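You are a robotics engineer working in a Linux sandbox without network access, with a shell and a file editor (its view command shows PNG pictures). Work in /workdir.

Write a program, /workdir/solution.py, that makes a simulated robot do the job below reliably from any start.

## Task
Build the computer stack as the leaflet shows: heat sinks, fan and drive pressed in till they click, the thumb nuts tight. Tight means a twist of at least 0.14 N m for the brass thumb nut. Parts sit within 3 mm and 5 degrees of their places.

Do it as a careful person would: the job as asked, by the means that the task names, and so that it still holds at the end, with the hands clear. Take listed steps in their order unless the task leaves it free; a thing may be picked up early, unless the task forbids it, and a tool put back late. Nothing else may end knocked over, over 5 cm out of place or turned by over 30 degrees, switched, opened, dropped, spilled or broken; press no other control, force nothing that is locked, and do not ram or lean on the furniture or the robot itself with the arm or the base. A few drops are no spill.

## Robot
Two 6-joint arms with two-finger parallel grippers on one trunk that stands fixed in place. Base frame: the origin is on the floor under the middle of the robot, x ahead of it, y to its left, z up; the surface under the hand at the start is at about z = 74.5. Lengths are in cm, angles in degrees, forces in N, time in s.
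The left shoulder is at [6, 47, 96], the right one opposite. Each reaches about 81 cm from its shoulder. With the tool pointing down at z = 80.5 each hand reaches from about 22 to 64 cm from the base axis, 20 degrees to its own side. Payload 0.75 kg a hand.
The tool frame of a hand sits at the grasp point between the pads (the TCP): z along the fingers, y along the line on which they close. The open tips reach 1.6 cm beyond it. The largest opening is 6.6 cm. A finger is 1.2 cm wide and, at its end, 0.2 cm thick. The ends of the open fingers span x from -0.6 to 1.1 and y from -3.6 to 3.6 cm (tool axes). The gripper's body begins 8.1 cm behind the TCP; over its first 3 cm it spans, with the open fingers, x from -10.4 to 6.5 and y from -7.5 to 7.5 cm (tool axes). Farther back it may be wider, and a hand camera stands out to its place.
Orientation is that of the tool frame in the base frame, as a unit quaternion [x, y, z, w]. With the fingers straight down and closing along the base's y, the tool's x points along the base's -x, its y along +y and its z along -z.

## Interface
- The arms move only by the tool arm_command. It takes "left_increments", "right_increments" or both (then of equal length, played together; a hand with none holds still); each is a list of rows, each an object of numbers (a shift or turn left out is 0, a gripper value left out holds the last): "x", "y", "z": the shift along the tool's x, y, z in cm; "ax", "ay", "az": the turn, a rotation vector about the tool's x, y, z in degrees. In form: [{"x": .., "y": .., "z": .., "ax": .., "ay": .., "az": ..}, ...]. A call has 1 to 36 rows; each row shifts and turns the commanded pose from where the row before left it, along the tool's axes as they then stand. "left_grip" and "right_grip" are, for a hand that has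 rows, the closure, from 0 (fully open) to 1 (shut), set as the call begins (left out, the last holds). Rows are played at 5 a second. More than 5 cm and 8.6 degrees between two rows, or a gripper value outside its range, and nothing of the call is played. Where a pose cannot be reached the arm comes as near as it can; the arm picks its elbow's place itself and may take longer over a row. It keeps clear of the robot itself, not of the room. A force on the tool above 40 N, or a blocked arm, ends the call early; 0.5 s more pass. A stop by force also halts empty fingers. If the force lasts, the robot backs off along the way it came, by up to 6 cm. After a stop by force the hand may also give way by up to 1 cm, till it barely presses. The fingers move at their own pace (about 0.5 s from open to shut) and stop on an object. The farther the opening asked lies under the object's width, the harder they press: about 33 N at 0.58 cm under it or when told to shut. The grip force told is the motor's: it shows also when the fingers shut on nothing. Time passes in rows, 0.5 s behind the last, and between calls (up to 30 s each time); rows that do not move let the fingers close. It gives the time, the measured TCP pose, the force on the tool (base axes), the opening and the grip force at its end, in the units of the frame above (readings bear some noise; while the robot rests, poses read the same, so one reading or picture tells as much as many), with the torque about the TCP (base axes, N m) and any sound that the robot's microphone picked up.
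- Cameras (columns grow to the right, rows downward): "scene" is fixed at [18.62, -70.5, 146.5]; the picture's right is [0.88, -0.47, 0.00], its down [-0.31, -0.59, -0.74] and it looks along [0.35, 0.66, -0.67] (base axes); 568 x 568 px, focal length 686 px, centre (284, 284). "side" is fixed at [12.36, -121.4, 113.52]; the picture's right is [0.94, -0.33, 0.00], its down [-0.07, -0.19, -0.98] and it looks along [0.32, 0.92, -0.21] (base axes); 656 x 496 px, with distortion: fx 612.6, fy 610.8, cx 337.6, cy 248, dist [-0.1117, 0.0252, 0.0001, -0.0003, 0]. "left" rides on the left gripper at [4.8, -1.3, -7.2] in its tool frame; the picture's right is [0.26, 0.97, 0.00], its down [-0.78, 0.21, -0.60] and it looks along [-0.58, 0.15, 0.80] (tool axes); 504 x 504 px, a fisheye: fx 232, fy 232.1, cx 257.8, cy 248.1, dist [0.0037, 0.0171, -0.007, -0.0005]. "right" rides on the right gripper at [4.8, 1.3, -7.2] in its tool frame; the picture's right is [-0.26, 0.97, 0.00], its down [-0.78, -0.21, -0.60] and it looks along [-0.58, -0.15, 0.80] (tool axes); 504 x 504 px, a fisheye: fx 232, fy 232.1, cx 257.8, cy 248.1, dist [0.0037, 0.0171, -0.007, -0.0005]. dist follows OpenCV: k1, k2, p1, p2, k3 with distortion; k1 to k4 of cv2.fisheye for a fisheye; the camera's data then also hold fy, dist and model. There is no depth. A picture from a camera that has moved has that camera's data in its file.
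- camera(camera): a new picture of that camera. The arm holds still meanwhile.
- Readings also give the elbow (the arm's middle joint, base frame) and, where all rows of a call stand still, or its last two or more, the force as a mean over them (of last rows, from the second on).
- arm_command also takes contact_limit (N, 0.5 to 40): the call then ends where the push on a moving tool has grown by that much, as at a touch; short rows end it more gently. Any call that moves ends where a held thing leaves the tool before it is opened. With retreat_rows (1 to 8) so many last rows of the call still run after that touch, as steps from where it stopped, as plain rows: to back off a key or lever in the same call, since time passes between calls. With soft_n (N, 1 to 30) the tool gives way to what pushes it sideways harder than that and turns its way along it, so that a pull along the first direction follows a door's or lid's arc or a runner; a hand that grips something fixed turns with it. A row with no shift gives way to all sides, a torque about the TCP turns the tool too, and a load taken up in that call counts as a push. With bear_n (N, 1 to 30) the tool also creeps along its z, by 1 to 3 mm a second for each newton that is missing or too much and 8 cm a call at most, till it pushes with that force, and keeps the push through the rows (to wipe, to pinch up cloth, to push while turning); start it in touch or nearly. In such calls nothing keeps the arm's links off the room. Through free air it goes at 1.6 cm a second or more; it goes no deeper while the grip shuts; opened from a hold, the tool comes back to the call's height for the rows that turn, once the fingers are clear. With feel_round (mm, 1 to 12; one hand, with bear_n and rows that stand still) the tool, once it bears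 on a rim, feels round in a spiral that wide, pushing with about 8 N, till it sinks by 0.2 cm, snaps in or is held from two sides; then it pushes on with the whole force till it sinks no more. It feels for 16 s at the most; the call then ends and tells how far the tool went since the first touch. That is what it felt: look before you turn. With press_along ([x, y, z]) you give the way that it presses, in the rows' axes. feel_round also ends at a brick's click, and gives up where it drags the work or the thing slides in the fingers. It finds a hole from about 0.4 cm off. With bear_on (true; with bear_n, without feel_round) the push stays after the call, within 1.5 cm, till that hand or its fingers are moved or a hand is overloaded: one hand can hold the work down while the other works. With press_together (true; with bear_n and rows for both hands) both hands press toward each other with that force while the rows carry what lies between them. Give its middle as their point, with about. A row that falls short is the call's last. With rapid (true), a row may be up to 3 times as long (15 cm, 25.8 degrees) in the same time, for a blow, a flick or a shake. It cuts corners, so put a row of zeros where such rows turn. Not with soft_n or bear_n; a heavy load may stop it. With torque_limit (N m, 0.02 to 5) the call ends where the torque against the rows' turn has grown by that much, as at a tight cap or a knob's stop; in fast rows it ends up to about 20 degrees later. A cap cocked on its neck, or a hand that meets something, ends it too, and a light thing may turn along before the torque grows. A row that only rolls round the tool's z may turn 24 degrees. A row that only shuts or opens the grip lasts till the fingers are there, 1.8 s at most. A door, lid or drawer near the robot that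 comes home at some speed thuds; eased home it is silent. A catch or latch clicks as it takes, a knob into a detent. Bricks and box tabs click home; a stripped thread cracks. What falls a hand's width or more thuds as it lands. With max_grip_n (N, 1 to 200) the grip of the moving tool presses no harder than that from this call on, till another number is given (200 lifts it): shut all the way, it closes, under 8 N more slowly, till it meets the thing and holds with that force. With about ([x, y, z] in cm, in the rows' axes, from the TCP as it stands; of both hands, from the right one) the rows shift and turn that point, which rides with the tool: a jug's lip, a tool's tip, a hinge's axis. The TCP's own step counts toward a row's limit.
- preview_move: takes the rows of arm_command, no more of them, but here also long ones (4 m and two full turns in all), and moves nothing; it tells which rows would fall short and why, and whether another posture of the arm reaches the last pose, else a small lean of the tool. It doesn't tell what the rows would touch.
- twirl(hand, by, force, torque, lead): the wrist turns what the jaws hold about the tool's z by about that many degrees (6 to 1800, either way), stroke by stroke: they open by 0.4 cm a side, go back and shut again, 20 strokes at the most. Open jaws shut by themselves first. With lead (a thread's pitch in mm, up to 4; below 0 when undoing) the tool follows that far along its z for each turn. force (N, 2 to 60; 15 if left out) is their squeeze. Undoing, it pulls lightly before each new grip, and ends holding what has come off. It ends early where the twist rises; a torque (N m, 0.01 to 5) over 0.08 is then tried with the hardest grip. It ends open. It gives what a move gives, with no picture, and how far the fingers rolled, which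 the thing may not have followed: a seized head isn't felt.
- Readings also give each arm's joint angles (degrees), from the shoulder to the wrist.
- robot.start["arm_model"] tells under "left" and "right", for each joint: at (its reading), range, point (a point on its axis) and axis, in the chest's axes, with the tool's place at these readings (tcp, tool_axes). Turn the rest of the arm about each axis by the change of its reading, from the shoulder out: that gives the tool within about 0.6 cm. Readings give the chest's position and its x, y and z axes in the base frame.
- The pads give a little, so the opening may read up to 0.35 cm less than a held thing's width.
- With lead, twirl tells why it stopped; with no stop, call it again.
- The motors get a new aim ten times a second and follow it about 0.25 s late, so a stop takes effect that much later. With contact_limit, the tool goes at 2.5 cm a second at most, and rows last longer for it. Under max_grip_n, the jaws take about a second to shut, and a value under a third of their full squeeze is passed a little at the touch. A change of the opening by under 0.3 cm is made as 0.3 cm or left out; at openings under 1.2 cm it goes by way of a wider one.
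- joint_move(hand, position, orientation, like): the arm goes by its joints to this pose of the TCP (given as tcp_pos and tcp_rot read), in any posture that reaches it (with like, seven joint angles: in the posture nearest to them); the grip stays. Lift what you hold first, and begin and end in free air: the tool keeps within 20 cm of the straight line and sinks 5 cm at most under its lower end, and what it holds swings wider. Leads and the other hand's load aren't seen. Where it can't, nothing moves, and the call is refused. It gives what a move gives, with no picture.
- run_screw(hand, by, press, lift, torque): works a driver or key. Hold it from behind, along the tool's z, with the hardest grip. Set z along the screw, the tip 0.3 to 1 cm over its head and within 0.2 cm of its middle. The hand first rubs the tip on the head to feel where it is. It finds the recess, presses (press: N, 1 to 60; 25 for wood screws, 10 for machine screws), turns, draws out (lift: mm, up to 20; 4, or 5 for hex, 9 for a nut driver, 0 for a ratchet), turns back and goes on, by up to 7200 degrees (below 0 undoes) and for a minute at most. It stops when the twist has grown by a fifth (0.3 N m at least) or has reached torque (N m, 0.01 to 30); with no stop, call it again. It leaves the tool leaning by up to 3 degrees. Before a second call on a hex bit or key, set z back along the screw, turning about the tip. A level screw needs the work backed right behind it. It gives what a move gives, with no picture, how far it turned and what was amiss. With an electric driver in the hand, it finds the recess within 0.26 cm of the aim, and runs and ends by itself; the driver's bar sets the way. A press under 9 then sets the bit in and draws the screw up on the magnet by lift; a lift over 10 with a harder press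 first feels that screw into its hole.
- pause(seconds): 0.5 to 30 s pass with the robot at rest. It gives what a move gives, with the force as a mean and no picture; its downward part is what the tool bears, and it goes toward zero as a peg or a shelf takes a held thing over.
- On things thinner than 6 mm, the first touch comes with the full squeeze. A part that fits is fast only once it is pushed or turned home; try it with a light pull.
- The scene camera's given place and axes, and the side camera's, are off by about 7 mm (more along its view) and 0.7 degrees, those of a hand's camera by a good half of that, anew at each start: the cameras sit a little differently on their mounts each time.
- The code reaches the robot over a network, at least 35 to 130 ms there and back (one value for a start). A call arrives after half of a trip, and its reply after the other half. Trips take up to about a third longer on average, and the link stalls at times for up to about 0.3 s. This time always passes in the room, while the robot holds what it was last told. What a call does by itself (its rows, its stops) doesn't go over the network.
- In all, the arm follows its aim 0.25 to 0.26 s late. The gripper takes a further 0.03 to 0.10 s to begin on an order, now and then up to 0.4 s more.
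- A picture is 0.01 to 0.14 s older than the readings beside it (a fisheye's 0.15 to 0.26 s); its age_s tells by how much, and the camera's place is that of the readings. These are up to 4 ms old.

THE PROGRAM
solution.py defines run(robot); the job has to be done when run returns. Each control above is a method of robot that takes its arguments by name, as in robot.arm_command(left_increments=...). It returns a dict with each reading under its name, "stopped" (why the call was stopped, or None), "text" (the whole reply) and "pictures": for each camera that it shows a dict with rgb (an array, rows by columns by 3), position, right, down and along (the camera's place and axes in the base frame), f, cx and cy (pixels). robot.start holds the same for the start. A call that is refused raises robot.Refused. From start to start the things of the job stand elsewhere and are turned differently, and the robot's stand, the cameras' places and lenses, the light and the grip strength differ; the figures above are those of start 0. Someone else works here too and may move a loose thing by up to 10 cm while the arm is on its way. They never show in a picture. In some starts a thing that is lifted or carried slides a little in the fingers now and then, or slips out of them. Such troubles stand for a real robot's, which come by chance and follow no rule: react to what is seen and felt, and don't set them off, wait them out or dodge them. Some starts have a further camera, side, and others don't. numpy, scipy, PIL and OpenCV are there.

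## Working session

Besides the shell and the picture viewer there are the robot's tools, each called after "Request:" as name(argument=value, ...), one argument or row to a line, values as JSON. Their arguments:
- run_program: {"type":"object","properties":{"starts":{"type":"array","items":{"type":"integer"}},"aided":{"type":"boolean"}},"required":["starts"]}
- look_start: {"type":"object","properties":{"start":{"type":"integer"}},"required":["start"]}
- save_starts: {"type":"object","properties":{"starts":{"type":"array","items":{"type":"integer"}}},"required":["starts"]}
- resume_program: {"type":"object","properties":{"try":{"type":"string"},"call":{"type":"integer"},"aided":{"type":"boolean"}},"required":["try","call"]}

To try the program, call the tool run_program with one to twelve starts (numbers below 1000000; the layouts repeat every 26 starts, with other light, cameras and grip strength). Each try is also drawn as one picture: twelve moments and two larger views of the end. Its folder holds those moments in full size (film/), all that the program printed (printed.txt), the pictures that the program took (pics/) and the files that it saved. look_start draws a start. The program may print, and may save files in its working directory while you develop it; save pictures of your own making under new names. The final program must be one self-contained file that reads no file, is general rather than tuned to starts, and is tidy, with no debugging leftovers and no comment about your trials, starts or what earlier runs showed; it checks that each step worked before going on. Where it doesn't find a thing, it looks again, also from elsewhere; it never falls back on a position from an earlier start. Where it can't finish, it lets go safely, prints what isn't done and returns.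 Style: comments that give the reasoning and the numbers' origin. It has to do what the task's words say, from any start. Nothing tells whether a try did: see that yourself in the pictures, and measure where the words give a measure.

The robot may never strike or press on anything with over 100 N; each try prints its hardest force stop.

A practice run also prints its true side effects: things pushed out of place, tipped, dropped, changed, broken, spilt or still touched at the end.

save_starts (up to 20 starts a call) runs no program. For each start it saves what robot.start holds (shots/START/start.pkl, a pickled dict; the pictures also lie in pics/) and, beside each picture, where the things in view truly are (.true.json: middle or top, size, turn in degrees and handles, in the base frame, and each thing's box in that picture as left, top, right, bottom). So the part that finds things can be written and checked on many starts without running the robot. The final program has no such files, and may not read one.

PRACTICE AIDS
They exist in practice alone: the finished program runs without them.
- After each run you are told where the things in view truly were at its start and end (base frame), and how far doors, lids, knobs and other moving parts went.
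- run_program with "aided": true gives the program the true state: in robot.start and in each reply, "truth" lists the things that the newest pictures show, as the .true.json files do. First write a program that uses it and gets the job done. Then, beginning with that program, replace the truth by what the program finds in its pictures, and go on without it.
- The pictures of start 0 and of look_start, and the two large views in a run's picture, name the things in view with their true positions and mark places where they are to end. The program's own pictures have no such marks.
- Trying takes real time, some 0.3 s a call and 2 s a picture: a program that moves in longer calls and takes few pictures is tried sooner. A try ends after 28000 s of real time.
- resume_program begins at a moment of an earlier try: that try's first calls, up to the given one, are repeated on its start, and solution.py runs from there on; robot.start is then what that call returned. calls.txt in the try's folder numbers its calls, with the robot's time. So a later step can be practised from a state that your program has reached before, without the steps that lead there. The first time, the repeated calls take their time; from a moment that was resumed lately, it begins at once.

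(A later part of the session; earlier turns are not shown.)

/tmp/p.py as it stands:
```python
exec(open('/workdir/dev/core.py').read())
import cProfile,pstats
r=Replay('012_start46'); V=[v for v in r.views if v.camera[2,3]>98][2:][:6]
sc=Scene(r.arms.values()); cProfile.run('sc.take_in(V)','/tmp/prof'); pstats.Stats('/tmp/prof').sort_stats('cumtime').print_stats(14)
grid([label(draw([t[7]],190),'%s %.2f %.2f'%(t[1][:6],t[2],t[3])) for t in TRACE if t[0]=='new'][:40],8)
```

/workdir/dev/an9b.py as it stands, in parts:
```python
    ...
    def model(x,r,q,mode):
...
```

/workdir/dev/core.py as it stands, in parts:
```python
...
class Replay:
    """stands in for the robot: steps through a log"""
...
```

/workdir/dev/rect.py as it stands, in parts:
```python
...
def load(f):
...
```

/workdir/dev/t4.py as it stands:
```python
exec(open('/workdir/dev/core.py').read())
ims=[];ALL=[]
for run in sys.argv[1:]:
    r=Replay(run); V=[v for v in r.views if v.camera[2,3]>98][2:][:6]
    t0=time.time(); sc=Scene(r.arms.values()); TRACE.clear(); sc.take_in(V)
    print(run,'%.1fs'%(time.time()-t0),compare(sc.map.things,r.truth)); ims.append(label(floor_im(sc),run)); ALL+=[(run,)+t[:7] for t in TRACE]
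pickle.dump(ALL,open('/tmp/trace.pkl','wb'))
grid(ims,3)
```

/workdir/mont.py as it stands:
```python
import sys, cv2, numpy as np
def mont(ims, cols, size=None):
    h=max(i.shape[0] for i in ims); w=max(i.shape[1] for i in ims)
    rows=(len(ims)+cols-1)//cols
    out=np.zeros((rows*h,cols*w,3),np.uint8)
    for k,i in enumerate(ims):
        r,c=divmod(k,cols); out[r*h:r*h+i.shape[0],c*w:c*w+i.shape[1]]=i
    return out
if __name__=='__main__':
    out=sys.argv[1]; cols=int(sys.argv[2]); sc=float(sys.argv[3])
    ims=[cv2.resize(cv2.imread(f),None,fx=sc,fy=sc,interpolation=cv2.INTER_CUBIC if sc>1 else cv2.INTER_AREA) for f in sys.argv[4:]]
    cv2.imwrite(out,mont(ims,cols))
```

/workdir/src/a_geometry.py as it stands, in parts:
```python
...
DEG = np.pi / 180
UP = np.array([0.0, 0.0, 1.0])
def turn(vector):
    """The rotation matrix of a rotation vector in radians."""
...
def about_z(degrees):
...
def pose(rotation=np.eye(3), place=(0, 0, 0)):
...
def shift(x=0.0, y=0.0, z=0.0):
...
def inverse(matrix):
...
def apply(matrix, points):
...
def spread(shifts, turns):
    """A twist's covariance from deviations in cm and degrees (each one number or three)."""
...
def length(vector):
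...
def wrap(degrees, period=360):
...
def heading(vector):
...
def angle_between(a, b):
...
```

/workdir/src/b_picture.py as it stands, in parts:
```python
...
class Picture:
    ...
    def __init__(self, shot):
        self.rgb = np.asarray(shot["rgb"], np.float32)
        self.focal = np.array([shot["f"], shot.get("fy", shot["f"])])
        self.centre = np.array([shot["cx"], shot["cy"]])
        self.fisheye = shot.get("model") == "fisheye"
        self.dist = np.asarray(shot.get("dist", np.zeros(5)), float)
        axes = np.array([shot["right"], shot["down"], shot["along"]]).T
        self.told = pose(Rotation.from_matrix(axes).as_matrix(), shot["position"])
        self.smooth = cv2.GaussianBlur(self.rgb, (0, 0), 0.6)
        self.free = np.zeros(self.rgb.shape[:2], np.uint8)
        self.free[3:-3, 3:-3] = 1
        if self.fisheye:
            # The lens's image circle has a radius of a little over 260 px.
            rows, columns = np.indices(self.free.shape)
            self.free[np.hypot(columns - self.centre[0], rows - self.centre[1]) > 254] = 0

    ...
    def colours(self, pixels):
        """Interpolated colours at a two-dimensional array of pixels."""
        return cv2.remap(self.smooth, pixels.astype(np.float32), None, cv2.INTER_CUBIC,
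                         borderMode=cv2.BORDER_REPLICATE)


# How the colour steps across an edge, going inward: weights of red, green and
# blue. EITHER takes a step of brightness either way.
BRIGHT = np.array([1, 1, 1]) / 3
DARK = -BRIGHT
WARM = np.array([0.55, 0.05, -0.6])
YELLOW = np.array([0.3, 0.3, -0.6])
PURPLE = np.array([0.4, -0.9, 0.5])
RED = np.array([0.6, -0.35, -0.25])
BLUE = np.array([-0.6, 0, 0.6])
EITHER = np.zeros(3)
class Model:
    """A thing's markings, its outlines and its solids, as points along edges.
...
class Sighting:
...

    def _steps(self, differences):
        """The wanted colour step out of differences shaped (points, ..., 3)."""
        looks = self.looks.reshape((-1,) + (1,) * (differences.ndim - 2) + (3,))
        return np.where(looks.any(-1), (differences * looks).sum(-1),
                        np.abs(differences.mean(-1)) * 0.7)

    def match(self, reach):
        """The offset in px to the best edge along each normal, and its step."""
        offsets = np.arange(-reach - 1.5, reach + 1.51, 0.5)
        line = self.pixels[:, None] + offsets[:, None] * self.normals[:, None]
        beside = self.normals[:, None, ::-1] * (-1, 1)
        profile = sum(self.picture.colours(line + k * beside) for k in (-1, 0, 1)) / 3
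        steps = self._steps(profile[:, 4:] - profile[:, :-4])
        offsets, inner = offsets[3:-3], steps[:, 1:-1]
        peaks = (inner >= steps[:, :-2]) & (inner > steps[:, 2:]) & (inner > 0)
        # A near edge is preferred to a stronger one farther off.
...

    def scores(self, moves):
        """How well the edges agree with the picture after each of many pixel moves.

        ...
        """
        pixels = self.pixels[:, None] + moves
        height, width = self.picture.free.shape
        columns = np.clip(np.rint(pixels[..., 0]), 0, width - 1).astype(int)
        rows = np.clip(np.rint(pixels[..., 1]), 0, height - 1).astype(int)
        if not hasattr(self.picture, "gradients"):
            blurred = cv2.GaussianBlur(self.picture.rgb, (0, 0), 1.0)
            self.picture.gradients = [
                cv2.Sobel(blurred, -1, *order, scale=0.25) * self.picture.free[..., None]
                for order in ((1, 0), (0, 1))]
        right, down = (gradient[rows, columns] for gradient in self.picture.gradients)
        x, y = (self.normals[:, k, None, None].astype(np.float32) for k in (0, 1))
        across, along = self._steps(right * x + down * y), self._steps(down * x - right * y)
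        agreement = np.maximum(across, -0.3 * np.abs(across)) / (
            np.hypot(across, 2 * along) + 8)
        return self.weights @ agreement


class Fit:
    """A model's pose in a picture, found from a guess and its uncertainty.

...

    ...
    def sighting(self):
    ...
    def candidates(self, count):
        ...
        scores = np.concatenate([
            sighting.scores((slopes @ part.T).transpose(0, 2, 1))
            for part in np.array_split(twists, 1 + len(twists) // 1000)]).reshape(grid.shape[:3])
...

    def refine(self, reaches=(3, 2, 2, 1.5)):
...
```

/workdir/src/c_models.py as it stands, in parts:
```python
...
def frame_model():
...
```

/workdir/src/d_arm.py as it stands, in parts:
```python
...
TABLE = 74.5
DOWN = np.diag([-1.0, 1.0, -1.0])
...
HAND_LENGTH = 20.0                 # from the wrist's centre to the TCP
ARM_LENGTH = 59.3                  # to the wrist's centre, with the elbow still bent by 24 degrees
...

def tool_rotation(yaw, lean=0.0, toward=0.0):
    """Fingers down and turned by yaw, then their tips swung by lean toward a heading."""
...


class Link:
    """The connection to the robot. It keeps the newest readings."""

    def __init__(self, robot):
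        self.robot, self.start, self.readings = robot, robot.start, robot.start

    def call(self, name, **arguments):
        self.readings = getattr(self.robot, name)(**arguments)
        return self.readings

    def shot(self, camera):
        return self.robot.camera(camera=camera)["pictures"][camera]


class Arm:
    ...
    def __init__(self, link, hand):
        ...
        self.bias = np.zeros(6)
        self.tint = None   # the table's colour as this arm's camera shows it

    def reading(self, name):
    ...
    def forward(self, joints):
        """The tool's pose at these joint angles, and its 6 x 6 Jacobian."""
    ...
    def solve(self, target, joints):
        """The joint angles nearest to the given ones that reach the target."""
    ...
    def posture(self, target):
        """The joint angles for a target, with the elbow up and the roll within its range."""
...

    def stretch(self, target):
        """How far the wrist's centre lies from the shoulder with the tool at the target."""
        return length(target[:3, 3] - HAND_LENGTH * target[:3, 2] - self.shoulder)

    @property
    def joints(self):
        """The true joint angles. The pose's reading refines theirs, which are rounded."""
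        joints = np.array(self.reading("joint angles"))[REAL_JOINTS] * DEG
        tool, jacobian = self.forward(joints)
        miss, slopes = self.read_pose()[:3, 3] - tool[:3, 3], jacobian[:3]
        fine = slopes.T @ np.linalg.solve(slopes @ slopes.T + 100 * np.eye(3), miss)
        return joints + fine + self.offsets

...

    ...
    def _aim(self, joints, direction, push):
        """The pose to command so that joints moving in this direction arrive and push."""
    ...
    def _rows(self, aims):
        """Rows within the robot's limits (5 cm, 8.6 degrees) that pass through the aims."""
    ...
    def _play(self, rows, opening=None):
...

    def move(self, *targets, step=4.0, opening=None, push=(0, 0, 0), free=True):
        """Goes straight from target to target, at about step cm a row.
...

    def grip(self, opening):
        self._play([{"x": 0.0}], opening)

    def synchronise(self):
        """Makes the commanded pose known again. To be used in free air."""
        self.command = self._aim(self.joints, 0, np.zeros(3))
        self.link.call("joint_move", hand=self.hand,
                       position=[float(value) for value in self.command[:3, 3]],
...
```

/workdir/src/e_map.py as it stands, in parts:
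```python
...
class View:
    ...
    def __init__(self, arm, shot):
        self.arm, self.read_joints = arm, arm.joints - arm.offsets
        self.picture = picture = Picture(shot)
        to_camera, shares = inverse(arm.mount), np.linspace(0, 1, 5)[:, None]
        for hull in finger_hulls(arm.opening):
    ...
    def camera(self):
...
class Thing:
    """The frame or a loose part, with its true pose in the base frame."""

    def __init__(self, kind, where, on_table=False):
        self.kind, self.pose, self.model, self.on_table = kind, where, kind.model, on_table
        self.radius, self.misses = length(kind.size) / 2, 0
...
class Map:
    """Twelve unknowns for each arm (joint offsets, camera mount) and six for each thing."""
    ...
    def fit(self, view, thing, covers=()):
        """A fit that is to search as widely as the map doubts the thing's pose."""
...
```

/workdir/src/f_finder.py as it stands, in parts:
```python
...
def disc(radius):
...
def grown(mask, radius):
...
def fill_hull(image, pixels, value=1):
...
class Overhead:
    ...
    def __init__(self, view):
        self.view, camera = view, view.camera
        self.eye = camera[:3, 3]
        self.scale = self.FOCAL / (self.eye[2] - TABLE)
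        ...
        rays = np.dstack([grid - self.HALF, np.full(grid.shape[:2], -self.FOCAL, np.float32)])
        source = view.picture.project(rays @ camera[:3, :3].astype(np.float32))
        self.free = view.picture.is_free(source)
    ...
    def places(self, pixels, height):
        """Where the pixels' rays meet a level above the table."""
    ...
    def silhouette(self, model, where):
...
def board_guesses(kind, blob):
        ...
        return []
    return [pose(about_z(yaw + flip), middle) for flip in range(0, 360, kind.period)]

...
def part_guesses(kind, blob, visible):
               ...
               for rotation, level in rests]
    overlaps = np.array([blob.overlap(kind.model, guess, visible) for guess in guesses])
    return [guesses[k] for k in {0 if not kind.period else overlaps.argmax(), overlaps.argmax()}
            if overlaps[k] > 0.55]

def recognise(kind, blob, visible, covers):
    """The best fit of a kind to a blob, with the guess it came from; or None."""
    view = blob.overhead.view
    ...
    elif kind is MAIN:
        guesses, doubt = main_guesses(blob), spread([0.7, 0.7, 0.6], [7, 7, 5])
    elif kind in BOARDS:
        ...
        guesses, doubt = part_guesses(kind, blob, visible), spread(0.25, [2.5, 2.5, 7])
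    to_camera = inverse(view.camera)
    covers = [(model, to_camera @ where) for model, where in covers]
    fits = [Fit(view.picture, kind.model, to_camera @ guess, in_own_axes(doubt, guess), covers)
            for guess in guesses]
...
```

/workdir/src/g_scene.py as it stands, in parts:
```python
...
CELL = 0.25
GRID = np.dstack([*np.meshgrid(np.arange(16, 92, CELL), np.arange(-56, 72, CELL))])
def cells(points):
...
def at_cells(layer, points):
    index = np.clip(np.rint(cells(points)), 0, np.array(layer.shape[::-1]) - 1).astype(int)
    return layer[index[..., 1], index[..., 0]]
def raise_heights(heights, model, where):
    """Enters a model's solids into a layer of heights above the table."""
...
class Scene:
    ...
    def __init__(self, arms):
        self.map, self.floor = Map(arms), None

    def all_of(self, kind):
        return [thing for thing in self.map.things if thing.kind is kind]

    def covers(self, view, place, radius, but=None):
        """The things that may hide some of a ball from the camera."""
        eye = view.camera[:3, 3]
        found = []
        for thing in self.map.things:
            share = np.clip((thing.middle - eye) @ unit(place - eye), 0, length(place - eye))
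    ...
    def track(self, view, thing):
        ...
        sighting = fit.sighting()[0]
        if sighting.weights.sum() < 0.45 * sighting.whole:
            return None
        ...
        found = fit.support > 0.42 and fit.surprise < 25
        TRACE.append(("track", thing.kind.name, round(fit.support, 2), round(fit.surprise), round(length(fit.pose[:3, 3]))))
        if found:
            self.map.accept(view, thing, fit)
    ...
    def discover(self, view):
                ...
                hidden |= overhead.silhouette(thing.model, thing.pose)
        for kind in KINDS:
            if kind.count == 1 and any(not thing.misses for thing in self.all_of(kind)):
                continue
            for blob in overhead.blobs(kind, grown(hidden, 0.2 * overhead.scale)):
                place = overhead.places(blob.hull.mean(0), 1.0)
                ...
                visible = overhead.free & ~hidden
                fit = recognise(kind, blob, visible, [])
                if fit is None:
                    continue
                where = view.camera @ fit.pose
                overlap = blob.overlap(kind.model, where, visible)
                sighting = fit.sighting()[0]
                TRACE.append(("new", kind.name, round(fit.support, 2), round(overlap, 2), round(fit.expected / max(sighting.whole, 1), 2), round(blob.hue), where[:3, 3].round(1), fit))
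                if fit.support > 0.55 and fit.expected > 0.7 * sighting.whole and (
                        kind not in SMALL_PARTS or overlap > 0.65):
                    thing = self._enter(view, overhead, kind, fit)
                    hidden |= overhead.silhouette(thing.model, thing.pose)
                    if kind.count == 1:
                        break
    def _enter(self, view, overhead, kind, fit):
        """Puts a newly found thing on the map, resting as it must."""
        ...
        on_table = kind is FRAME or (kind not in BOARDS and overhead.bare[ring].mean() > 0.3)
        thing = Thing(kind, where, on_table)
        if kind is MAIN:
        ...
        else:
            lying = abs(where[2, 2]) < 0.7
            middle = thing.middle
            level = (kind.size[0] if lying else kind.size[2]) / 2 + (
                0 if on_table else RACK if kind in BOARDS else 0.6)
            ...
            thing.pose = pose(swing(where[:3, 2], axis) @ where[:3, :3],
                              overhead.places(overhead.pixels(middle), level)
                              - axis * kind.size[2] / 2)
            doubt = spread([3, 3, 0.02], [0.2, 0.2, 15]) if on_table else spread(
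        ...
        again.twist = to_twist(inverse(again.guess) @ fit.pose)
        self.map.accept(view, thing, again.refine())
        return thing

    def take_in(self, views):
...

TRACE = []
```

View /workdir/v/a.png

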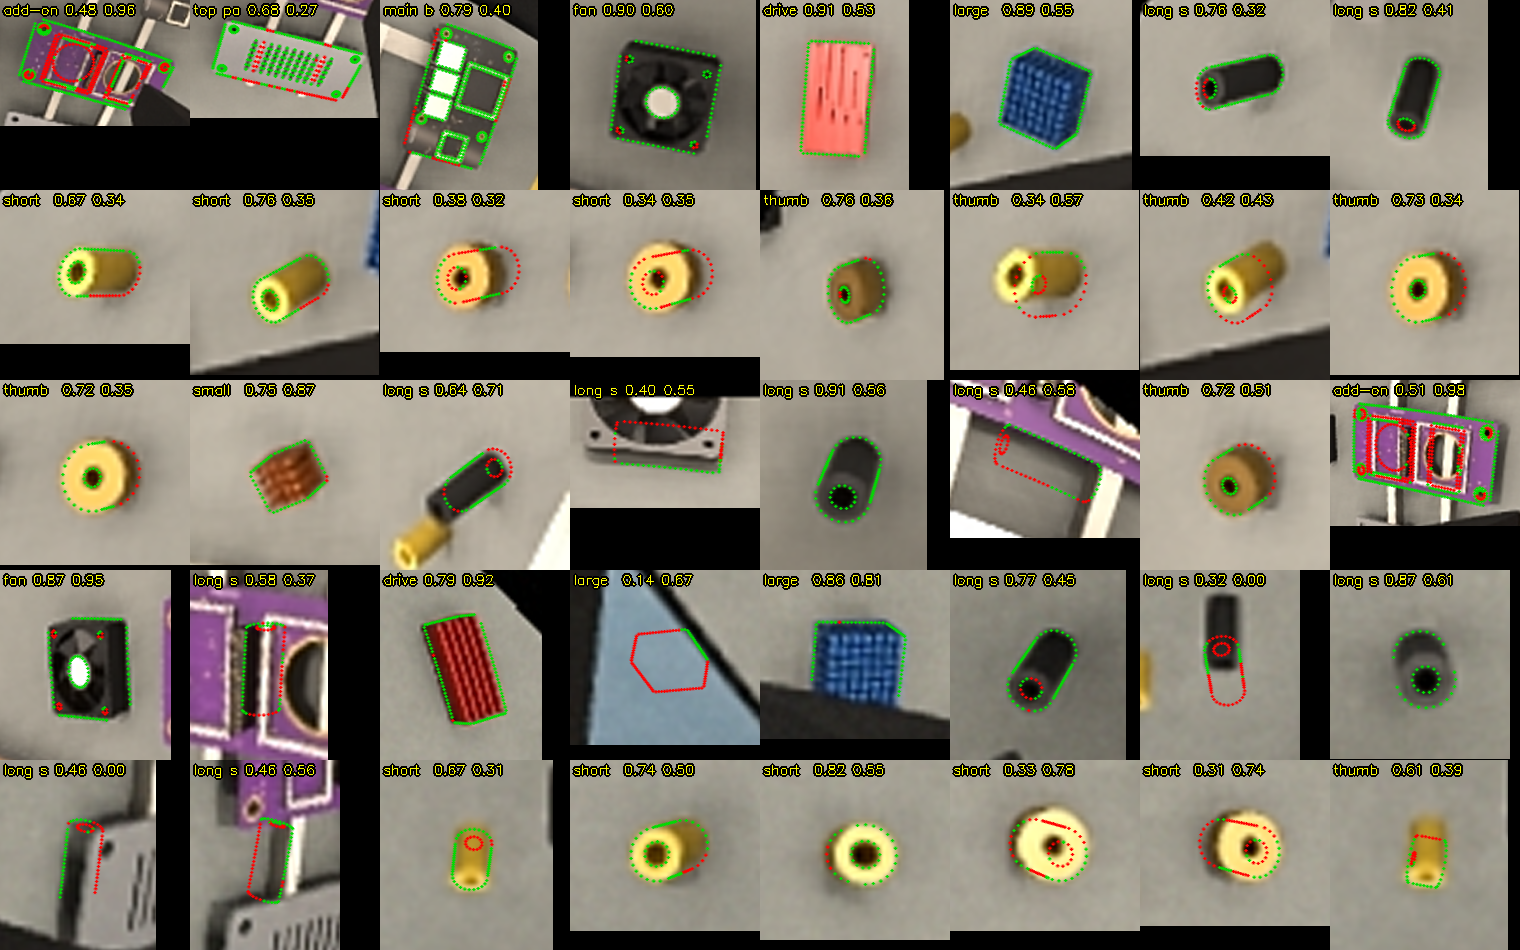

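```bash
cd /workdir; python3 - <<'E'
s=open('src/b_picture.py').read()
a=s.index('        pixels = self.pixels[:, None] + moves'); b=s.index('class Fit:')
s=s[:a]+'''        height, width = self.picture.free.shape
        pixels = (self.pixels[:, None] + moves + 0.5).astype(np.int32)
        index = pixels[..., 1].clip(0, height - 1) * width + pixels[..., 0].clip(0, width - 1)
        total = 0
        for look in set(map(tuple, self.looks)):
            chosen = (self.looks == look).all(1)
            normals = (self.normals[chosen] @ (1, -1j)).astype(np.complex64)
            steps = self.picture.gradient(look).take(index[chosen]) * normals[:, None]
            across = np.abs(steps.real) if not any(look) else steps.real
            total += self.weights[chosen] @ (np.maximum(across, 0.3 * across) / (
                np.sqrt(across ** 2 + 4 * steps.imag ** 2) + 8))
        return total


'''+s[b:]
s=s.replace('''    def _steps(self, differences):
        """The wanted colour step out of differences shaped (points, ..., 3)."""
        looks = self.looks.reshape((-1,) + (1,) * (differences.ndim - 2) + (3,))
        return np.where(looks.any(-1), (differences * looks).sum(-1),
                        np.abs(differences.mean(-1)) * 0.7)

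''','')
s=s.replace('''        steps = self._steps(profile[:, 4:] - profile[:, :-4])
''','''        changes, either = profile[:, 4:] - profile[:, :-4], ~self.looks.any(1)
        steps = (changes @ self.looks[..., None])[..., 0]
        steps[either] = 0.7 * np.abs(changes[either] @ BRIGHT)
''')
s=s.replace('''                         borderMode=cv2.BORDER_REPLICATE)
''','''                         borderMode=cv2.BORDER_REPLICATE)

    def gradient(self, look):
        """The steps over 2 px of a look's mix of colours, as complex numbers."""
        if look not in self.gradients:
            mix = np.float32(look if any(look) else 0.7 * BRIGHT)
            blurred = cv2.GaussianBlur(self.rgb @ mix, (0, 0), 1.0)
            right, down = (cv2.Sobel(blurred, -1, *order, scale=0.25) * self.free
                           for order in ((1, 0), (0, 1)))
            self.gradients[look] = right + 1j * down
        return self.gradients[look]
''')
s=s.replace('''        self.free = np.zeros(self.rgb.shape[:2], np.uint8)
''','''        self.gradients = {}
        self.free = np.zeros(self.rgb.shape[:2], np.uint8)
''')
s=s.replace('''sighting.scores((slopes @ part.T).transpose(0, 2, 1))''','''sighting.scores((slopes @ part.T).transpose(0, 2, 1))''')
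open('src/b_picture.py','w').write(s)

s=open('src/f_finder.py').read()
s=s.replace('''        self.view, camera = view, view.camera
        self.eye = camera[:3, 3]''','''        self.view, self.camera = view, view.camera
        self.eye = self.camera[:3, 3]''')
s=s.replace("rays @ camera[:3, :3]","rays @ self.camera[:3, :3]")
s=s.replace("for flip in range(0, 360, kind.period)]","for flip in range(0, kind.period, 180)]")
s=s.replace("    to_camera = inverse(view.camera)\n","    to_camera = inverse(blob.overhead.camera)\n")
s=s.replace('''    covers = [(model, to_camera @ where) for model, where in covers]
''','').replace(", covers)\n            for guess",")\n            for guess").replace("def recognise(kind, blob, visible, covers):","def recognise(kind, blob, visible):")
s=s.replace('''    """The best fit of a kind to a blob, with the guess it came from; or None."""''','''    """The best fit of a kind to a blob, or None."""''')
s=s.replace("spread([0.7, 0.7, 0.6], [7, 7, 5])","spread([0.6, 0.6, 0.6], [6, 6, 4])")
open('src/f_finder.py','w').write(s)

s=open('src/g_scene.py').read()
s=s.replace("recognise(kind, blob, visible, [])","recognise(kind, blob, visible)")
s=s.replace('''                where = view.camera @ fit.pose
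                overlap''','''                where = overhead.camera @ fit.pose
                overlap''')
s=s.replace('''                    thing = self._enter(view, overhead, kind, fit)
                    hidden |= overhead.silhouette(thing.model, thing.pose)
''','''                    self._enter(view, overhead, kind, fit)
                    hidden |= overhead.silhouette(kind.model, where)
''')
s=s.replace('''        where = view.camera @ fit.pose
        shape = overhead.silhouette(kind.model, where)
''','''        where, eye = view.camera @ fit.pose, view.camera[:3, 3]
        shape = overhead.silhouette(kind.model, overhead.camera @ fit.pose)
''')
s=s.replace('''            middle = thing.middle
''','''            ray = thing.middle - eye
''')
s=s.replace('''                              overhead.places(overhead.pixels(middle), level)
                              - axis * kind.size[2] / 2)''','''                              eye + ray * (TABLE + level - eye[2]) / ray[2]
                              - axis * kind.size[2] / 2)''')
s=s.replace('''again.refine())
        return thing
''','''again.refine())
''')
open('src/g_scene.py','w').write(s)
E
cat dev/geo.py; OMP_NUM_THREADS=1 python3 dev/t4.py 012_start{0,1,7,14,19,22,46,70}
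```

```text
# offline: joint fit of model dimensions over many views
from core import *
def joint(make,G,names,fits,rounds=3,reach=1.5):
    for it in range(rounds):
        m=make(G); data=[]
        for f in fits:
            f.model=m; f.refine((2,1.5)); s,J=f.sighting(); o,st=s.match(reach); eye=inverse(f.pose)[:3,3]
            cols=[]
            for n in names:
                g=dict(G); g[n]+=1e-4; e=make(g).all_edges(eye)[s.shown]
                cols.append(((f.picture.project(apply(f.pose,e[:,:3]))-s.pixels)*s.normals).sum(1)/1e-4)
            data.append((np.einsum('nk,nkj->nj',s.normals,J),np.array(cols).T,o,s.weights*st**2/(st**2+60),f))
        d=np.zeros(len(names)); ch=[np.zeros(6)]*len(fits)
        for wd in(1.5,1,.6,.6):
            H=np.eye(len(names))/.3**2; b=np.zeros(len(names)); keep=[]
            for (A,B,o,tr,f),c in zip(data,ch):
                w=tr/(1+((o-A@c-B@d)/wd)**2)**2/.5
                Ai=np.linalg.inv((A.T*w)@A+np.diag(f.sigma**-2)); AB=(A.T*w)@B; a=(A.T*w)@o-f.twist/f.sigma**2
                H+=(B.T*w)@B-AB.T@Ai@AB; b+=(B.T*w)@o-AB.T@Ai@a; keep.append((Ai,AB,a))
            d=np.linalg.solve(H,b); ch=[Ai@(a-AB@d) for Ai,AB,a in keep]
        for n,x in zip(names,d): G[n]+=x
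        for f,c in zip(fits,ch): f.twist=f.twist+c
    m=make(G)
    for f in fits: f.model=m; f.refine((1.5,))
    print(' '.join(f'{n}={G[n]:.3f}({s:.3f})' for n,s in zip(names,np.sqrt(np.diag(np.linalg.inv(H))))))
    print('support',np.array([f.support for f in fits]))
def darkmask(p):
    d=(cv2.GaussianBlur(p.rgb.max(2),(0,0),1.5)<55).astype(np.uint8); d=cv2.morphologyEx(d,cv2.MORPH_OPEN,np.ones((7,7)))
    n,l=cv2.connectedComponents(d); m=(l==l[495,252])|(l==l[2,2]); p.free[cv2.dilate(m.astype(np.uint8),np.ones((7,7)))>0]=0; return p
012_start0 11.4s nuts 3 maxerr [1.28 0.52 0.8 ] OFF add-on board yaw 0 tilt 0/0 dz 0.33; OFF top panel yaw 0 tilt 0/0 dz 0.38; OFF long spacer yaw 0 tilt 90/0 dz -0.80; OFF small heat sink yaw -16 tilt 0/0 dz -0.00
012_start1 9.8s nuts 4 maxerr [0.74 0.56 0.28] OFF top panel yaw -0 tilt 1/0 dz 0.28; OFF small heat sink yaw 13 tilt 0/0 dz 0.00
012_start7 7.6s nuts 4 maxerr [0.37 0.52 0.08] MISSING main board [44.3, 34.1, 76.5] tilt 16; OFF small heat sink yaw -8 tilt 0/0 dz 0.00; EXTRA long spacer [ 52.3 -14.6  75.1]
012_start14 15.3s nuts 6 maxerr [0.72 0.98 0.32] MISSING main board [28.2, 28.1, 76.8] tilt 33; OFF add-on board yaw -0 tilt 2/0 dz 0.27; OFF top panel yaw -0 tilt 1/0 dz 0.32; OFF small heat sink yaw -8 tilt 0/0 dz -0.00
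012_start19 16.3s nuts 4 maxerr [0.77 0.33 0.34] OFF top panel yaw 1 tilt 1/0 dz 0.34; OFF long spacer yaw 0 tilt 1/0 dz -0.30; MISSING drive [45.5, 31.6, 75.1] tilt 0; EXTRA long spacer [46.1 27.4 75.2]
012_start22 16.3s nuts 5 maxerr [1.16 0.86 0.18] MISSING long spacer [41.3, -24.5, 76.0] tilt 0; OFF small heat sink yaw -7 tilt 0/0 dz -0.00
012_start46 11.4s nuts 4 maxerr [0.81 1.1  0.35] MISSING frame [51.1, 2.6, 78.2] tilt 0; OFF top panel yaw -0 tilt 1/0 dz 0.35
012_start70 11.5s nuts 4 maxerr [0.65 0.43 0.16] MISSING large heat sink [34.7, -27.7, 75.3] tilt 0
```

```bash
cd /workdir
python3 - <<'E'
exec(open('/workdir/dev/core.py').read())
r=Replay('012_start0'); a=r.arms['left']; print(a.limits.T/DEG, a.axes)
e=[e for e in r.log if e[0]=='arm_command'][3]; print(e[2].keys()); print(e[2]['text'])
P=[]
for s in range(26):
    st=pickle.load(open(f'shots/{s}/start.pkl','rb')); P.append(np.r_[st['left_tcp_pos'],st['right_tcp_pos'],st['left_joint angles'][6],st['right_joint angles'][6]])
P=np.array(P); print(P.min(0),P.max(0))
E
```

```text
[[-175. -104.    2. -175. -105. -175.]
 [ 175.   70.  178.  175.  126.  175.]] [[ 0.    0.   -1.  ]
 [ 0.87  0.5   0.  ]
 [ 0.87  0.5   0.  ]
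 [-0.5   0.86 -0.13]
 [ 0.87  0.5  -0.  ]
 [ 0.01 -0.01  1.  ]]
dict_keys(['stopped', 'text', 'time', 'left_tcp_pos', 'left_tcp_rot', 'left_force', 'left_wrist_torque', 'left_grip_width', 'left_grasp_force', 'left_joint angles', 'left_elbow', 'right_tcp_pos', 'right_tcp_rot', 'right_force', 'right_wrist_torque', 'right_grip_width', 'right_grasp_force', 'right_joint angles', 'right_elbow', "left joints allow a turn about the tool's z of", 'chest position', 'chest axes', 'truth', 'pictures'])
time: 8.4
left_tcp_pos: [54.99, 39.86, 96.2]
left_tcp_rot: [-0.088, 0.993, -0.015, 0.084]
left_force: [12.1, -1.6, 0.8]
left_wrist_torque: [-0.01, -0.25, -0.04]
left_grip_width: 6.6
left_grasp_force: 0.1
left_joint angles: [8.5, 21.8, 0.0, 79.3, -0.6, 69.2, 18.7]
left_elbow: [22.5, 44.5, 121.6]
right_tcp_pos: [22.19, -34.91, 100.58]
right_tcp_rot: [0.0, 1.0, 0.011, 0.01]
right_force: [3.3, 3.0, 0.1]
right_wrist_torque: [0.04, -0.18, -0.01]
right_grip_width: 6.6
right_grasp_force: 0.1
right_joint angles: [36.4, -30.4, 0.0, 128.7, 0.3, 80.0, 36.3]
right_elbow: [-2.09, -53.0, 124.89]
left joints allow a turn about the tool's z of: [190.0, -150.0]
chest position: [-0.0, 0.01, 96.0]
chest axes: [[1.0, 0.0, 0.0], [0.0, 1.0, 0.0], [0.0, 0.0, 1.0]]
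[ 26.52   6.29  96.73  26.55 -59.33  95.71  14.9  -19.8 ] [ 41.72  38.77 108.75  41.07   2.34 108.48  61.1   65.  ]
```

```bash
cd /workdir; python3 - <<'E'
s=open('src/d_arm.py').read()
a=s.index('def tool_rotation'); b=s.index('class Link:')
s=s[:a]+'''def tool_rotation(yaw, lean=0.0, side=0.0):
    """Fingers down and turned by yaw. lean swings their tips away from the camera's side."""
    return about_z(yaw) @ turn((0, -lean * DEG, 0)) @ turn((side * DEG, 0, 0)) @ DOWN


def at_height(where, z):
    return shift(z=z - where[2, 3]) @ where


'''+s[b:]
s=s.replace('''        self.tint = None ''','''        self.load = None   # the thing in the fingers, with its pose in the tool's axes
        self.tint = None ''')
s=s.replace('''    def stretch(self, target):
        """How far the wrist's centre lies from the shoulder with the tool at the target."""
        return length(target[:3, 3] - HAND_LENGTH * target[:3, 2] - self.shoulder)
''','''    def wrist(self, target):
        """The wrist's centre, from the shoulder, with the tool at the target."""
        return target[:3, 3] - HAND_LENGTH * target[:3, 2] - self.shoulder

    def reaches(self, target):
        return 24 < length(self.wrist(target)) < ARM_LENGTH

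    def within_reach(self, target):
        """The target, drawn toward the shoulder at its own height if it is too far."""
        wrist = self.wrist(target)
        room = np.sqrt((ARM_LENGTH + 0.4) ** 2 - wrist[2] ** 2)
        return shift(*wrist[:2] * min(0, room / length(wrist[:2]) - 1)) @ target

    def strain(self, target):
        """A cost for the posture. A straight wrist would make the forearm spin."""
        joints = self.posture(target)
        margin = np.minimum(joints - self.limits[:, 0], self.limits[:, 1] - joints).min()
        if margin < 12 * DEG or joints[4] < 20 * DEG or abs(joints[3]) > 95 * DEG:
            return np.inf
        return (abs(joints[3]) + 0.3 * abs(joints[5] - self.joints[5])) / 2
''')
a=s.index('    def move(self'); b=s.index('    def grip(self')
s=s[:a]+'''    def path(self, joints, target, step):
        """Joint angles along a straight line, at most step cm apart and ever closer at its end."""
        place, last = self.forward(joints)[0][:3, 3], self.posture(target)
        spin = np.abs(last - joints)[[0, 3, 5]].sum()
        count = int(1.5 * max(length(target[:3, 3] - place) / step, spin / (8 * DEG))) + 1
        for share in 1 - (1 - np.arange(1, count + 1) / count) ** 1.5:
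            between = joints + share * (last - joints)
            passing = pose(self.forward(between)[0][:3, :3],
                           place + share * (target[:3, 3] - place))
            yield share, self.solve(self.within_reach(passing), between)

    def move(self, *targets, step=4.0, opening=None, push=0.0, learn=0.3):
        """Goes straight from target to target, and at the last pushes down with push N.

        Returns whether the robot played it all. What the joints miss at the end
        goes into the bias with the share learn, which must be 0 in touch.
        """
        joints, aims = self.joints, []
        for target in targets:
            first = joints
            path = list(self.path(first, self.within_reach(target), step))
            for (share, following), (before, _) in zip(path, [(0, None)] + path):
                direction = np.tanh((following - joints) / (share - before) / (0.2 * DEG))
                joints = following
                aims.append(self._aim(joints, direction, -UP * push * share * (target is targets[-1])))
        done = self._play(self._rows(aims) + [{"x": 0.0}], opening)
        if done:
            self.bias += learn * np.clip(joints - self.joints, -DEG, DEG)
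        NOTE("move", self.hand, self.tool[:3, 3] - targets[-1][:3, 3], push, self.reading("force"), self.opening)  #DEV
        return done

'''+s[b:]
s=s.replace('''    def synchronise(self):
        """Makes the commanded pose known again. To be used in free air."""
        self.command = self._aim(self.joints, 0, np.zeros(3))
''','''    def guess_command(self):
        """Takes the commanded pose for the one that would hold the arm where it is."""
        self.command = self._aim(self.joints, 0, np.zeros(3))

    def synchronise(self):
        """Makes the commanded pose known again. To be used in free air."""
        self.guess_command()
''')
s=s.replace('''        self.readings = getattr(self.robot, name)(**arguments)
''','''        self.readings = getattr(self.robot, name)(**arguments)
        self.clicks += "click" in self.readings["text"]
        NOTE("call", name, self.readings)  #DEV
''')
s=s.replace('''robot, robot.start, robot.start
''','''robot, robot.start, robot.start
        self.clicks = 0
''')
s=s.replace("It keeps the newest readings.","It keeps the newest readings and counts the clicks heard.")
open('src/d_arm.py','w').write(s)
s=open('src/e_map.py').read()
s=s.replace('''    @property
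    def middle(self):
        return apply(self.pose, self.kind.size[2] / 2 * UP)
''','''    @property
    def middle(self):
        return apply(self.pose, self.kind.size[2] / 2 * UP)

    @property
    def lying(self):
        return abs(self.pose[2, 2]) < 0.6
''')
open('src/e_map.py','w').write(s)
s=open('src/g_scene.py').read()
s=s.replace('''

TRACE = []
''','')
s=s.replace('''        TRACE.append(("track", thing.kind.name, round(fit.support, 2), round(fit.surprise), round(length(fit.pose[:3, 3]))))
''','''        NOTE("track", thing.kind.name, fit, found)  #DEV
''')
a=s.index('                TRACE.append(("new"'); b=s.index('\n',a)
s=s[:a]+'                NOTE("new", kind.name, fit, overlap, blob.hue, where[:3, 3])  #DEV'+s[b:]
s=s.replace('''        self.map, self.floor = Map(arms), None
''','''        self.map, self.floor = Map(arms), None
        # The frame's model takes in the parts as they are built into it.
        self.models = {kind: kind.model for kind in KINDS} | {FRAME: frame_model()}
        self.loose = {kind: kind.count for kind in KINDS}
''')
s=s.replace('''        eye = view.camera[:3, 3]
        found = []
''','''        eye = view.camera[:3, 3]
        found = [(view.load.model, view.tool @ view.load.pose)] if view.load else []
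''')
s=s.replace("if sighting.weights.sum() < 0.45 * sighting.whole:","if sighting.weights.sum() < min(0.5 * sighting.whole, 70):")
s=s.replace('''        for kind in KINDS:
            if kind.count == 1 and any(not thing.misses for thing in self.all_of(kind)):
                continue
''','''        if view.load:
            hidden |= overhead.silhouette(view.load.model, view.tool @ view.load.pose)
        for kind in KINDS:
            known = sum(not thing.misses for thing in self.all_of(kind))
            if not self.loose[kind] or kind.count == known == 1:
                continue
''')
s=s.replace("recognise(kind, blob, visible)","recognise(kind, self.models[kind], blob, visible)")
s=s.replace("hidden |= overhead.silhouette(kind.model, where)","hidden |= overhead.silhouette(fit.model, where)")
s=s.replace("thing = Thing(kind, where, on_table)","thing = Thing(kind, fit.model, where, on_table)")
s=s.replace("            lying = abs(where[2, 2]) < 0.7\n","").replace("if lying else","if thing.lying else")
open('src/g_scene.py','w').write(s)
s=open('src/f_finder.py').read()
s=s.replace("def recognise(kind, blob, visible):","def recognise(kind, model, blob, visible):").replace("Fit(view.picture, kind.model,","Fit(view.picture, model,")
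open('src/f_finder.py','w').write(s)
s=open('src/e_map.py').read()
s=s.replace('''    def __init__(self, kind, where, on_table=False):
        self.kind, self.pose, self.model, self.on_table = kind, where, kind.model, on_table''','''    def __init__(self, kind, model, where, on_table=False):
        self.kind, self.model, self.pose, self.on_table = kind, model, where, on_table''')
s=s.replace('''arm, arm.joints - arm.offsets
''','''arm, arm.joints - arm.offsets
        self.load = arm.load
''')
s=s.replace('''    @property
    def camera(self):
        return self.arm.forward(self.read_joints + self.arm.offsets)[0] @ self.arm.mount
''','''    @property
    def tool(self):
        return self.arm.forward(self.read_joints + self.arm.offsets)[0]

    @property
    def camera(self):
        return self.tool @ self.arm.mount
''')
open('src/e_map.py','w').write(s)
E
cat > src/h_plan.py <<'E'
# ---------------------------------------------------------------------------
# Planning: grasps, free places and ways that touch nothing
# ---------------------------------------------------------------------------

# The left arm builds, because the boards wait on its side. With the fingers straight down
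# it can work, and hover over the posts, up to this distance from its shoulder.
UPRIGHT_REACH = 57.0

# How high above a part's underside the fingers' ends take it. They stay above the sockets'
# rims (0.5 and 0.4 cm) and reach 0.5 cm below the long boards.
GRIP_HEIGHT = {MAIN: 0.95, ADDON: -0.5, PANEL: -0.45, FAN: 0.62, DRIVE: 0.62, LARGE_SINK: 0.85,
               SMALL_SINK: 0.75, LONG_SPACER: 1.9, SHORT_SPACER: 1.2, NUT: 0.3}
PLAY = 1.2   # how much wider than a thing the fingers open round it


def hand_points(opening):
    """Points on the fingers and on the gripper's body, in the tool's axes."""
    depth, along, across = np.meshgrid([0, 0.3, 0.6, 1, 1.5, 2, 2.6, 3.3, 4, 4.8, 5.6, 6.5],
                                       np.linspace(0, 1, 8), np.linspace(0, 1, 4))
    finger = np.stack([-0.12 - 0.365 * depth + along * (0.97 + 0.565 * depth),
                       opening / 2 + 0.1 * depth + across * (0.24 + 0.33 * depth),
                       TIP - depth], -1).reshape(-1, 3)
    body = np.stack(np.meshgrid(np.linspace(-10.4, 6.5, 12), np.linspace(-7.5, 7.5, 11),
                                [-8.1, -12, -16]), -1).reshape(-1, 3)
    outside = (body[:, 2] > -9) | (np.abs(body[:, 0] + 1.95) > 8)
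    return np.vstack([finger, finger * (1, -1, 1), body[outside]])


def load_points(load):
    """Points on a held thing, in the tool's axes."""
    if load is None:
        return np.zeros((0, 3))
    shares = np.stack(np.meshgrid(*[np.linspace(-0.5, 0.5, 9)] * 2, [0, 1]), -1).reshape(-1, 3)
    return apply(load.pose, shares * load.kind.size)


class Obstacles:
    """The height of everything on the table, widened by a near, a fair and a good margin."""

    MARGINS, COSTS = (0.25, 0.5, 1.25), (40, 4, 1.5)

    def __init__(self, scene, but=None):
        self.heights = scene.floor.heights.copy()
        if but is not None and not but.on_table:
            # What a thing rests on, the rack or the peg plate, isn't in the way of its grasp.
            under = raise_heights(np.zeros_like(self.heights), but.model, but.pose) > 0
            self.heights[grown(under, 2.5 / CELL) & (self.heights < 2)] = 0
        for thing in scene.map.things:
            if thing is not but:
                raise_heights(self.heights, thing.model, thing.pose)
        self.layers = np.dstack([cv2.dilate(self.heights, disc(margin / CELL))
                                 for margin in self.MARGINS])

    def cost(self, tool, points):
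        points = apply(tool, points)
        depths = (at_cells(self.layers, points) + TABLE - points[:, 2:]).max(0)
        return np.clip(depths / 0.3 + 0.3, 0, 1) @ self.COSTS

    def safe_height(self, tool, points):
        """The TCP's height at which the points pass 1 cm over everything."""
        points = apply(tool, points)
        return tool[2, 3] + 1.0 + (at_cells(self.layers, points)[:, 2] + TABLE - points[:, 2]).max()

    def room(self):
        """For each cell, the distance to the nearest obstacle."""
        return cv2.distanceTransform((self.heights == 0).astype(np.uint8), cv2.DIST_L2, 5) * CELL


class Option:
    """A pose for an arm's tool, the width between its fingers there, and its cost."""

    def __init__(self, arm, tool, width, cost):
        self.arm, self.tool, self.width, self.cost = arm, tool, width, cost

    @property
    def opening(self):
        return min(self.width + PLAY, FULL_OPENING)


def best_option(options, obstacles, limit=30):
    """The cheapest option, with the costs of its clearance and its posture; or None."""
    best = None
    for option in sorted(options, key=lambda option: option.cost):
        if option.cost >= limit:
            break
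        if option.arm.reaches(option.tool):
            option.cost += obstacles.cost(option.tool, hand_points(option.opening))
            if option.cost < limit:
                option.cost += option.arm.strain(option.tool)
            if option.cost < limit:
                best, limit = option, option.cost
    return best


def pinch(stance, yaw, lean=0.0, side=0.0):
    """The tool's pose with the middle between the fingers' ends at a stance's origin."""
    rotation = tool_rotation(yaw, lean, side)
    # A leaning pad meets an upright side a little behind its end.
    return stance @ pose(rotation, -rotation @ (PAD_X, 0, TIP) + (
        about_z(yaw) @ (0.3 * np.sin(lean * DEG), 0, 0)))


def grasps(thing, arms):
    """The ways to take a thing. Upright ones of the building arm are the cheapest."""
    kind, builder = thing.kind, arms[0]
    stance = thing.pose @ shift(z=GRIP_HEIGHT[kind])
    if kind is MAIN:
        # The board lies too flat for its edges, so it is taken by its middle port.
        for yaw, lean, side in product((0, 180), range(-32, 33, 8), range(-20, 21, 5)):
            tool = pinch(stance @ shift(-0.85, -2.1), yaw, lean, side)
            yield Option(builder, tool, 1.4, (abs(lean) + 2 * abs(side)) / 8
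                         + angle_between(tool[:3, 2], -UP) / 20)
    elif kind in BOARDS:
        for yaw, lean, side in product((0, 180), range(-16, 17, 4), (0, -2.5, 2.5, -5, 5)):
            yield Option(builder, pinch(stance, yaw, lean, side), kind.size[1],
                         (abs(lean) + 3 * abs(side)) / 4)
    elif thing.lying:
        # Taken with the camera's side up and set down with it low, a tube comes to stand.
        stance = pose(about_z(heading(thing.pose[:3, 2])), thing.middle - 0.15 * UP)
        for arm, yaw, lean in product(arms, (0, 180), (-35, -30, 55, 60)):
            yield Option(arm, pinch(stance, yaw, lean), kind.size[0], (lean > 0) + lean / 100)
    else:
        for arm, yaw, lean in product(arms, range(0, 360, 15), (0, -10, *range(8, 50, 6))):
            askew = abs(wrap(yaw, 90)) if kind.period else 0
            width = np.abs(about_z(yaw)[:2, 1]) @ kind.size[:2] if kind.period else kind.size[0]
            lowest = 0.25 + 0.5 * np.sin(abs(lean) * DEG)
            tool = pinch(stance @ shift(z=max(lowest - GRIP_HEIGHT[kind], 0)), yaw, lean)
            direct = arm is builder and lean == askew == 0
            if askew < 40 and (kind is not DRIVE or askew < 20):
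                yield Option(arm, tool, width, 6 * (not direct) + abs(lean) / 10 + askew / 4)


def resting_places(arm, builder, obstacles, keep_out):
    """Ways to set the held thing upright on free table that the building arm reaches well."""
    load, room = arm.load, obstacles.room()
    room = np.minimum(room, cv2.distanceTransform((~keep_out).astype(np.uint8), cv2.DIST_L2, 5)
                      * CELL + 1.5) - length(load.kind.size[:2]) / 2
    spots, room = GRID[::8, ::8].reshape(-1, 2), room[::8, ::8].ravel()
    reach = np.linalg.norm(spots - builder.shoulder[:2], axis=1)
    usable = (room > 1.2) & (reach > 28) & (reach < UPRIGHT_REACH - 1)
    flip = turn((np.pi, 0, 0)) if load.upside_down else np.eye(3)
    for spot, spare in zip(spots[usable], room[usable]):
        cost = length(spot - arm.tool[:2, 3]) / 15 + 1.5 * max(3.5 - spare, 0)
        for yaw in range(0, 360, 30):
            where = pose(about_z(yaw), (*spot, TABLE))
            yield Option(arm, where @ inverse(load.pose), arm.opening, cost)


def seats(arm, frame, place):
    """The tool's poses that put the held part at its place, one for each turn that fits."""
    load = arm.load
    for yaw in range(0, 360, load.kind.period or 15):
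        tool = frame.pose @ pose(about_z(yaw), place) @ inverse(load.pose)
        # The camera should hang over the frame's middle, from where it sees most of it.
        aside = angle_between(tool[:3, 0] * (1, 1, 0), (frame.middle - tool[:3, 3]) * (1, 1, 0))
        option = Option(arm, tool, arm.opening - 0.3, aside / 60 * (load.kind not in BOARDS))
        option.yaw = yaw
        yield option


def out_of_reach(where, builder):
    """How far the farthest post of a frame at this pose lies beyond the upright reach."""
    posts = apply(where, [(x, y, 0) for x, y in POSTS])
    return np.linalg.norm(posts[:, :2] - builder.shoulder[:2], axis=1).max() - UPRIGHT_REACH


def trail(where, post, way, builder):
    """The poses, 1 cm apart, of a frame that is pulled by a post until it is within reach.

    Friction acts some 7 cm from the frame's middle, so it swings in behind the post.
    """
    poses = [where]
    while out_of_reach(poses[-1], builder) > -0.8:
        if len(poses) > 26:
            return None
        lever = poses[-1][:3, :3] @ (*post, 0)
        spin = turn(np.cross(lever, way) / (7.0 ** 2 + lever @ lever))
        poses.append(pose(spin @ poses[-1][:3, :3], poses[-1][:3, 3] + lever + way - spin @ lever))
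    return poses


def plan_pull(scene, frame, builder):
    """The best pull: its grasp, its shift, the table that it sweeps and the parts there."""
    obstacles, plans = Obstacles(scene, but=frame), []
    others = [(thing, raise_heights(np.zeros_like(obstacles.heights), thing.model, thing.pose) > 0)
              for thing in scene.map.things if thing is not frame]
    plate = np.array([(-7.5, -4.2, 0), (7.5, -4.2, 0), (7.5, 4.2, 0), (-7.5, 4.2, 0)])
    for post in POSTS:
        rest = Thing(FRAME, frame_model(without=post), frame.pose)
        # The post is taken low, so that the pull can't tip the frame.
        stance = frame.pose @ shift(*post, PLATE_TOP + 1.1)
        grasp = best_option([Option(builder, pinch(stance, yaw, lean), 0.55, lean / 8)
                             for yaw in range(0, 360, 15) for lean in range(0, 36, 5)],
                            Obstacles(scene, but=frame, also=rest))
        inward = heading(builder.shoulder - frame.middle)
        for swerve in range(-70, 71, 10) if grasp else ():
            way = about_z(inward + swerve)[:, 0]
            poses = trail(frame.pose, post, way, builder)
            if poses is None:
                continue
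            swept = np.zeros(obstacles.heights.shape, np.uint8)
            for gone, where in enumerate(poses):
                margin = min(0.3 * gone, 1.5)
                fill_hull(swept, cells(apply(where, plate + np.sign(plate) * margin)))
            swept = swept > 0
            parts = [thing for thing, footprint in others if (footprint & swept).any()]
            fixed = np.count_nonzero(scene.floor.heights[swept]) * CELL ** 2
            cost = grasp.cost + len(poses) / 2 + 10 * fixed + sum(
                {MAIN: 15, ADDON: 500, PANEL: 500}.get(thing.kind, 6) for thing in parts)
            plans.append((cost, grasp, way * (len(poses) - 1), swept, parts))
    return min(plans, key=lambda plan: plan[0])[1:] if plans else None
E
python3 - <<'E'
s=open('/workdir/src/h_plan.py').read()
s=s.replace("    def __init__(self, scene, but=None):","    def __init__(self, scene, but=None, also=None):")
s=s.replace('''        for thing in scene.map.things:
            if thing is not but:
                raise''','''        for thing in scene.map.things + [also]:
            if thing not in (but, None):
                raise''')
s=s.replace('''    flip = turn((np.pi, 0, 0)) if load.upside_down else np.eye(3)
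''','')
s=s.replace('''        rest = Thing(FRAME, frame_model(without=post), frame.pose)
''','''        rest = Thing(FRAME, Model(), frame.pose)
        rest.model.solids = frame.model.solids[(frame.model.solids[:, :2] != post).any(1)]
''')
open('/workdir/src/h_plan.py','w').write(s)
s=open('/workdir/src/a_geometry.py').read()
s="from itertools import product\n\n"+s
open('/workdir/src/a_geometry.py','w').write(s)
E
```

```text
(no output)
```

```bash
cd /workdir; sed -i 's/np.array(layer.shape\[::-1\]) - 1/np.array(layer.shape[1::-1]) - 1/' src/g_scene.py; python3 /tmp/p.py
```

```text
0.541144847869873 4.243076057374723 [-12.36  13.08   0.  ] ['short spacer', 'thumb nut', 'fan']
main boa ('l', np.float64(0.1), 0) 0.0s; drive ('r', np.float64(6.0), 0) 0.1s; short sp ('l', np.float64(0.0), 0) 0.1s; thumb nu ('r', np.float64(6.0), 0) 0.2s; thumb nu ('r', np.float64(6.0), 0) 0.2s; thumb nu ('l', np.float64(0.1), 0) 0.2s; add-on b ('l', np.float64(0.2), 0) 0.0s; top pane ('l', np.float64(4.0), 5) 0.2s; long spa None 0.1s; long spa None 0.1s; fan ('l', np.float64(0.1), 0) 0.1s; large he ('r', np.float64(6.1), 0) 0.1s; small he ('r', np.float64(6.1), 0) 0.1s; long spa ('r', np.float64(7.4), 10) 0.3s; short sp ('r', np.float64(7.7), 0) 0.2s; short sp ('r', np.float64(6.0), 0) 0.1s; short sp ('r', np.float64(6.8), 8) 0.3s; long spa ('l', np.float64(9.3), 32) 0.2s; 
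0.5247681140899658 1.9336379596853 [-15.72   6.46   0.  ] ['long spacer', 'short spacer', 'thumb nut', 'fan']
main boa ('l', np.float64(0.1), 0) 0.0s; drive ('l', np.float64(0.1), 0) 0.1s; large he ('l', np.float64(0.0), 0) 0.1s; long spa ('r', np.float64(6.0), 0) 0.1s; long spa ('l', np.float64(7.4), 10) 0.1s; short sp ('r', np.float64(6.0), 0) 0.1s; short sp ('l', np.float64(0.0), 0) 0.1s; short sp ('l', np.float64(9.3), 32) 0.1s; short sp ('l', np.float64(0.0), 0) 0.1s; thumb nu ('l', np.float64(0.0), 0) 0.1s; thumb nu ('l', np.float64(0.0), 0) 0.1s; thumb nu ('l', np.float64(0.1), 0) 0.1s; top pane ('l', np.float64(0.2), 1) 0.0s; small he ('r', np.float64(8.2), 20) 0.1s; long spa None 0.1s; thumb nu ('r', np.float64(9.3), 32) 0.1s; add-on b ('l', np.float64(0.2), 2) 0.0s; fan ('l', np.float64(0.0), 0) 0.1s; long spa ('r', np.float64(6.0), 0) 0.1s; 
0.5421698093414307 1.9252118709319033 [ 1.22 24.97  0.  ] ['top panel', 'main board']
add-on b ('l', np.float64(0.2), 2) 0.0s; top pane None 0.1s; main boa ('l', np.float64(4.2), 3) 0.1s; fan ('r', np.float64(6.1), 0) 0.1s; long spa ('r', np.float64(6.0), 0) 0.1s; short sp ('r', np.float64(6.0), 0) 0.2s; short sp ('r', np.float64(6.0), 0) 0.1s; thumb nu ('l', np.float64(0.0), 0) 0.1s; long spa ('r', np.float64(6.8), 8) 0.1s; long spa ('l', np.float64(6.8), 8) 0.2s; short sp ('r', np.float64(7.4), 10) 0.2s; thumb nu ('r', np.float64(6.2), 0) 0.1s; drive ('l', np.float64(7.4), 14) 0.1s; long spa ('r', np.float64(6.0), 0) 0.1s; short sp ('r', np.float64(6.0), 1) 0.1s; thumb nu ('r', np.float64(6.0), 0) 0.1s; small he ('r', np.float64(6.2), 0) 0.1s; thumb nu ('r', np.float64(6.0), 0) 0.1s; 
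```

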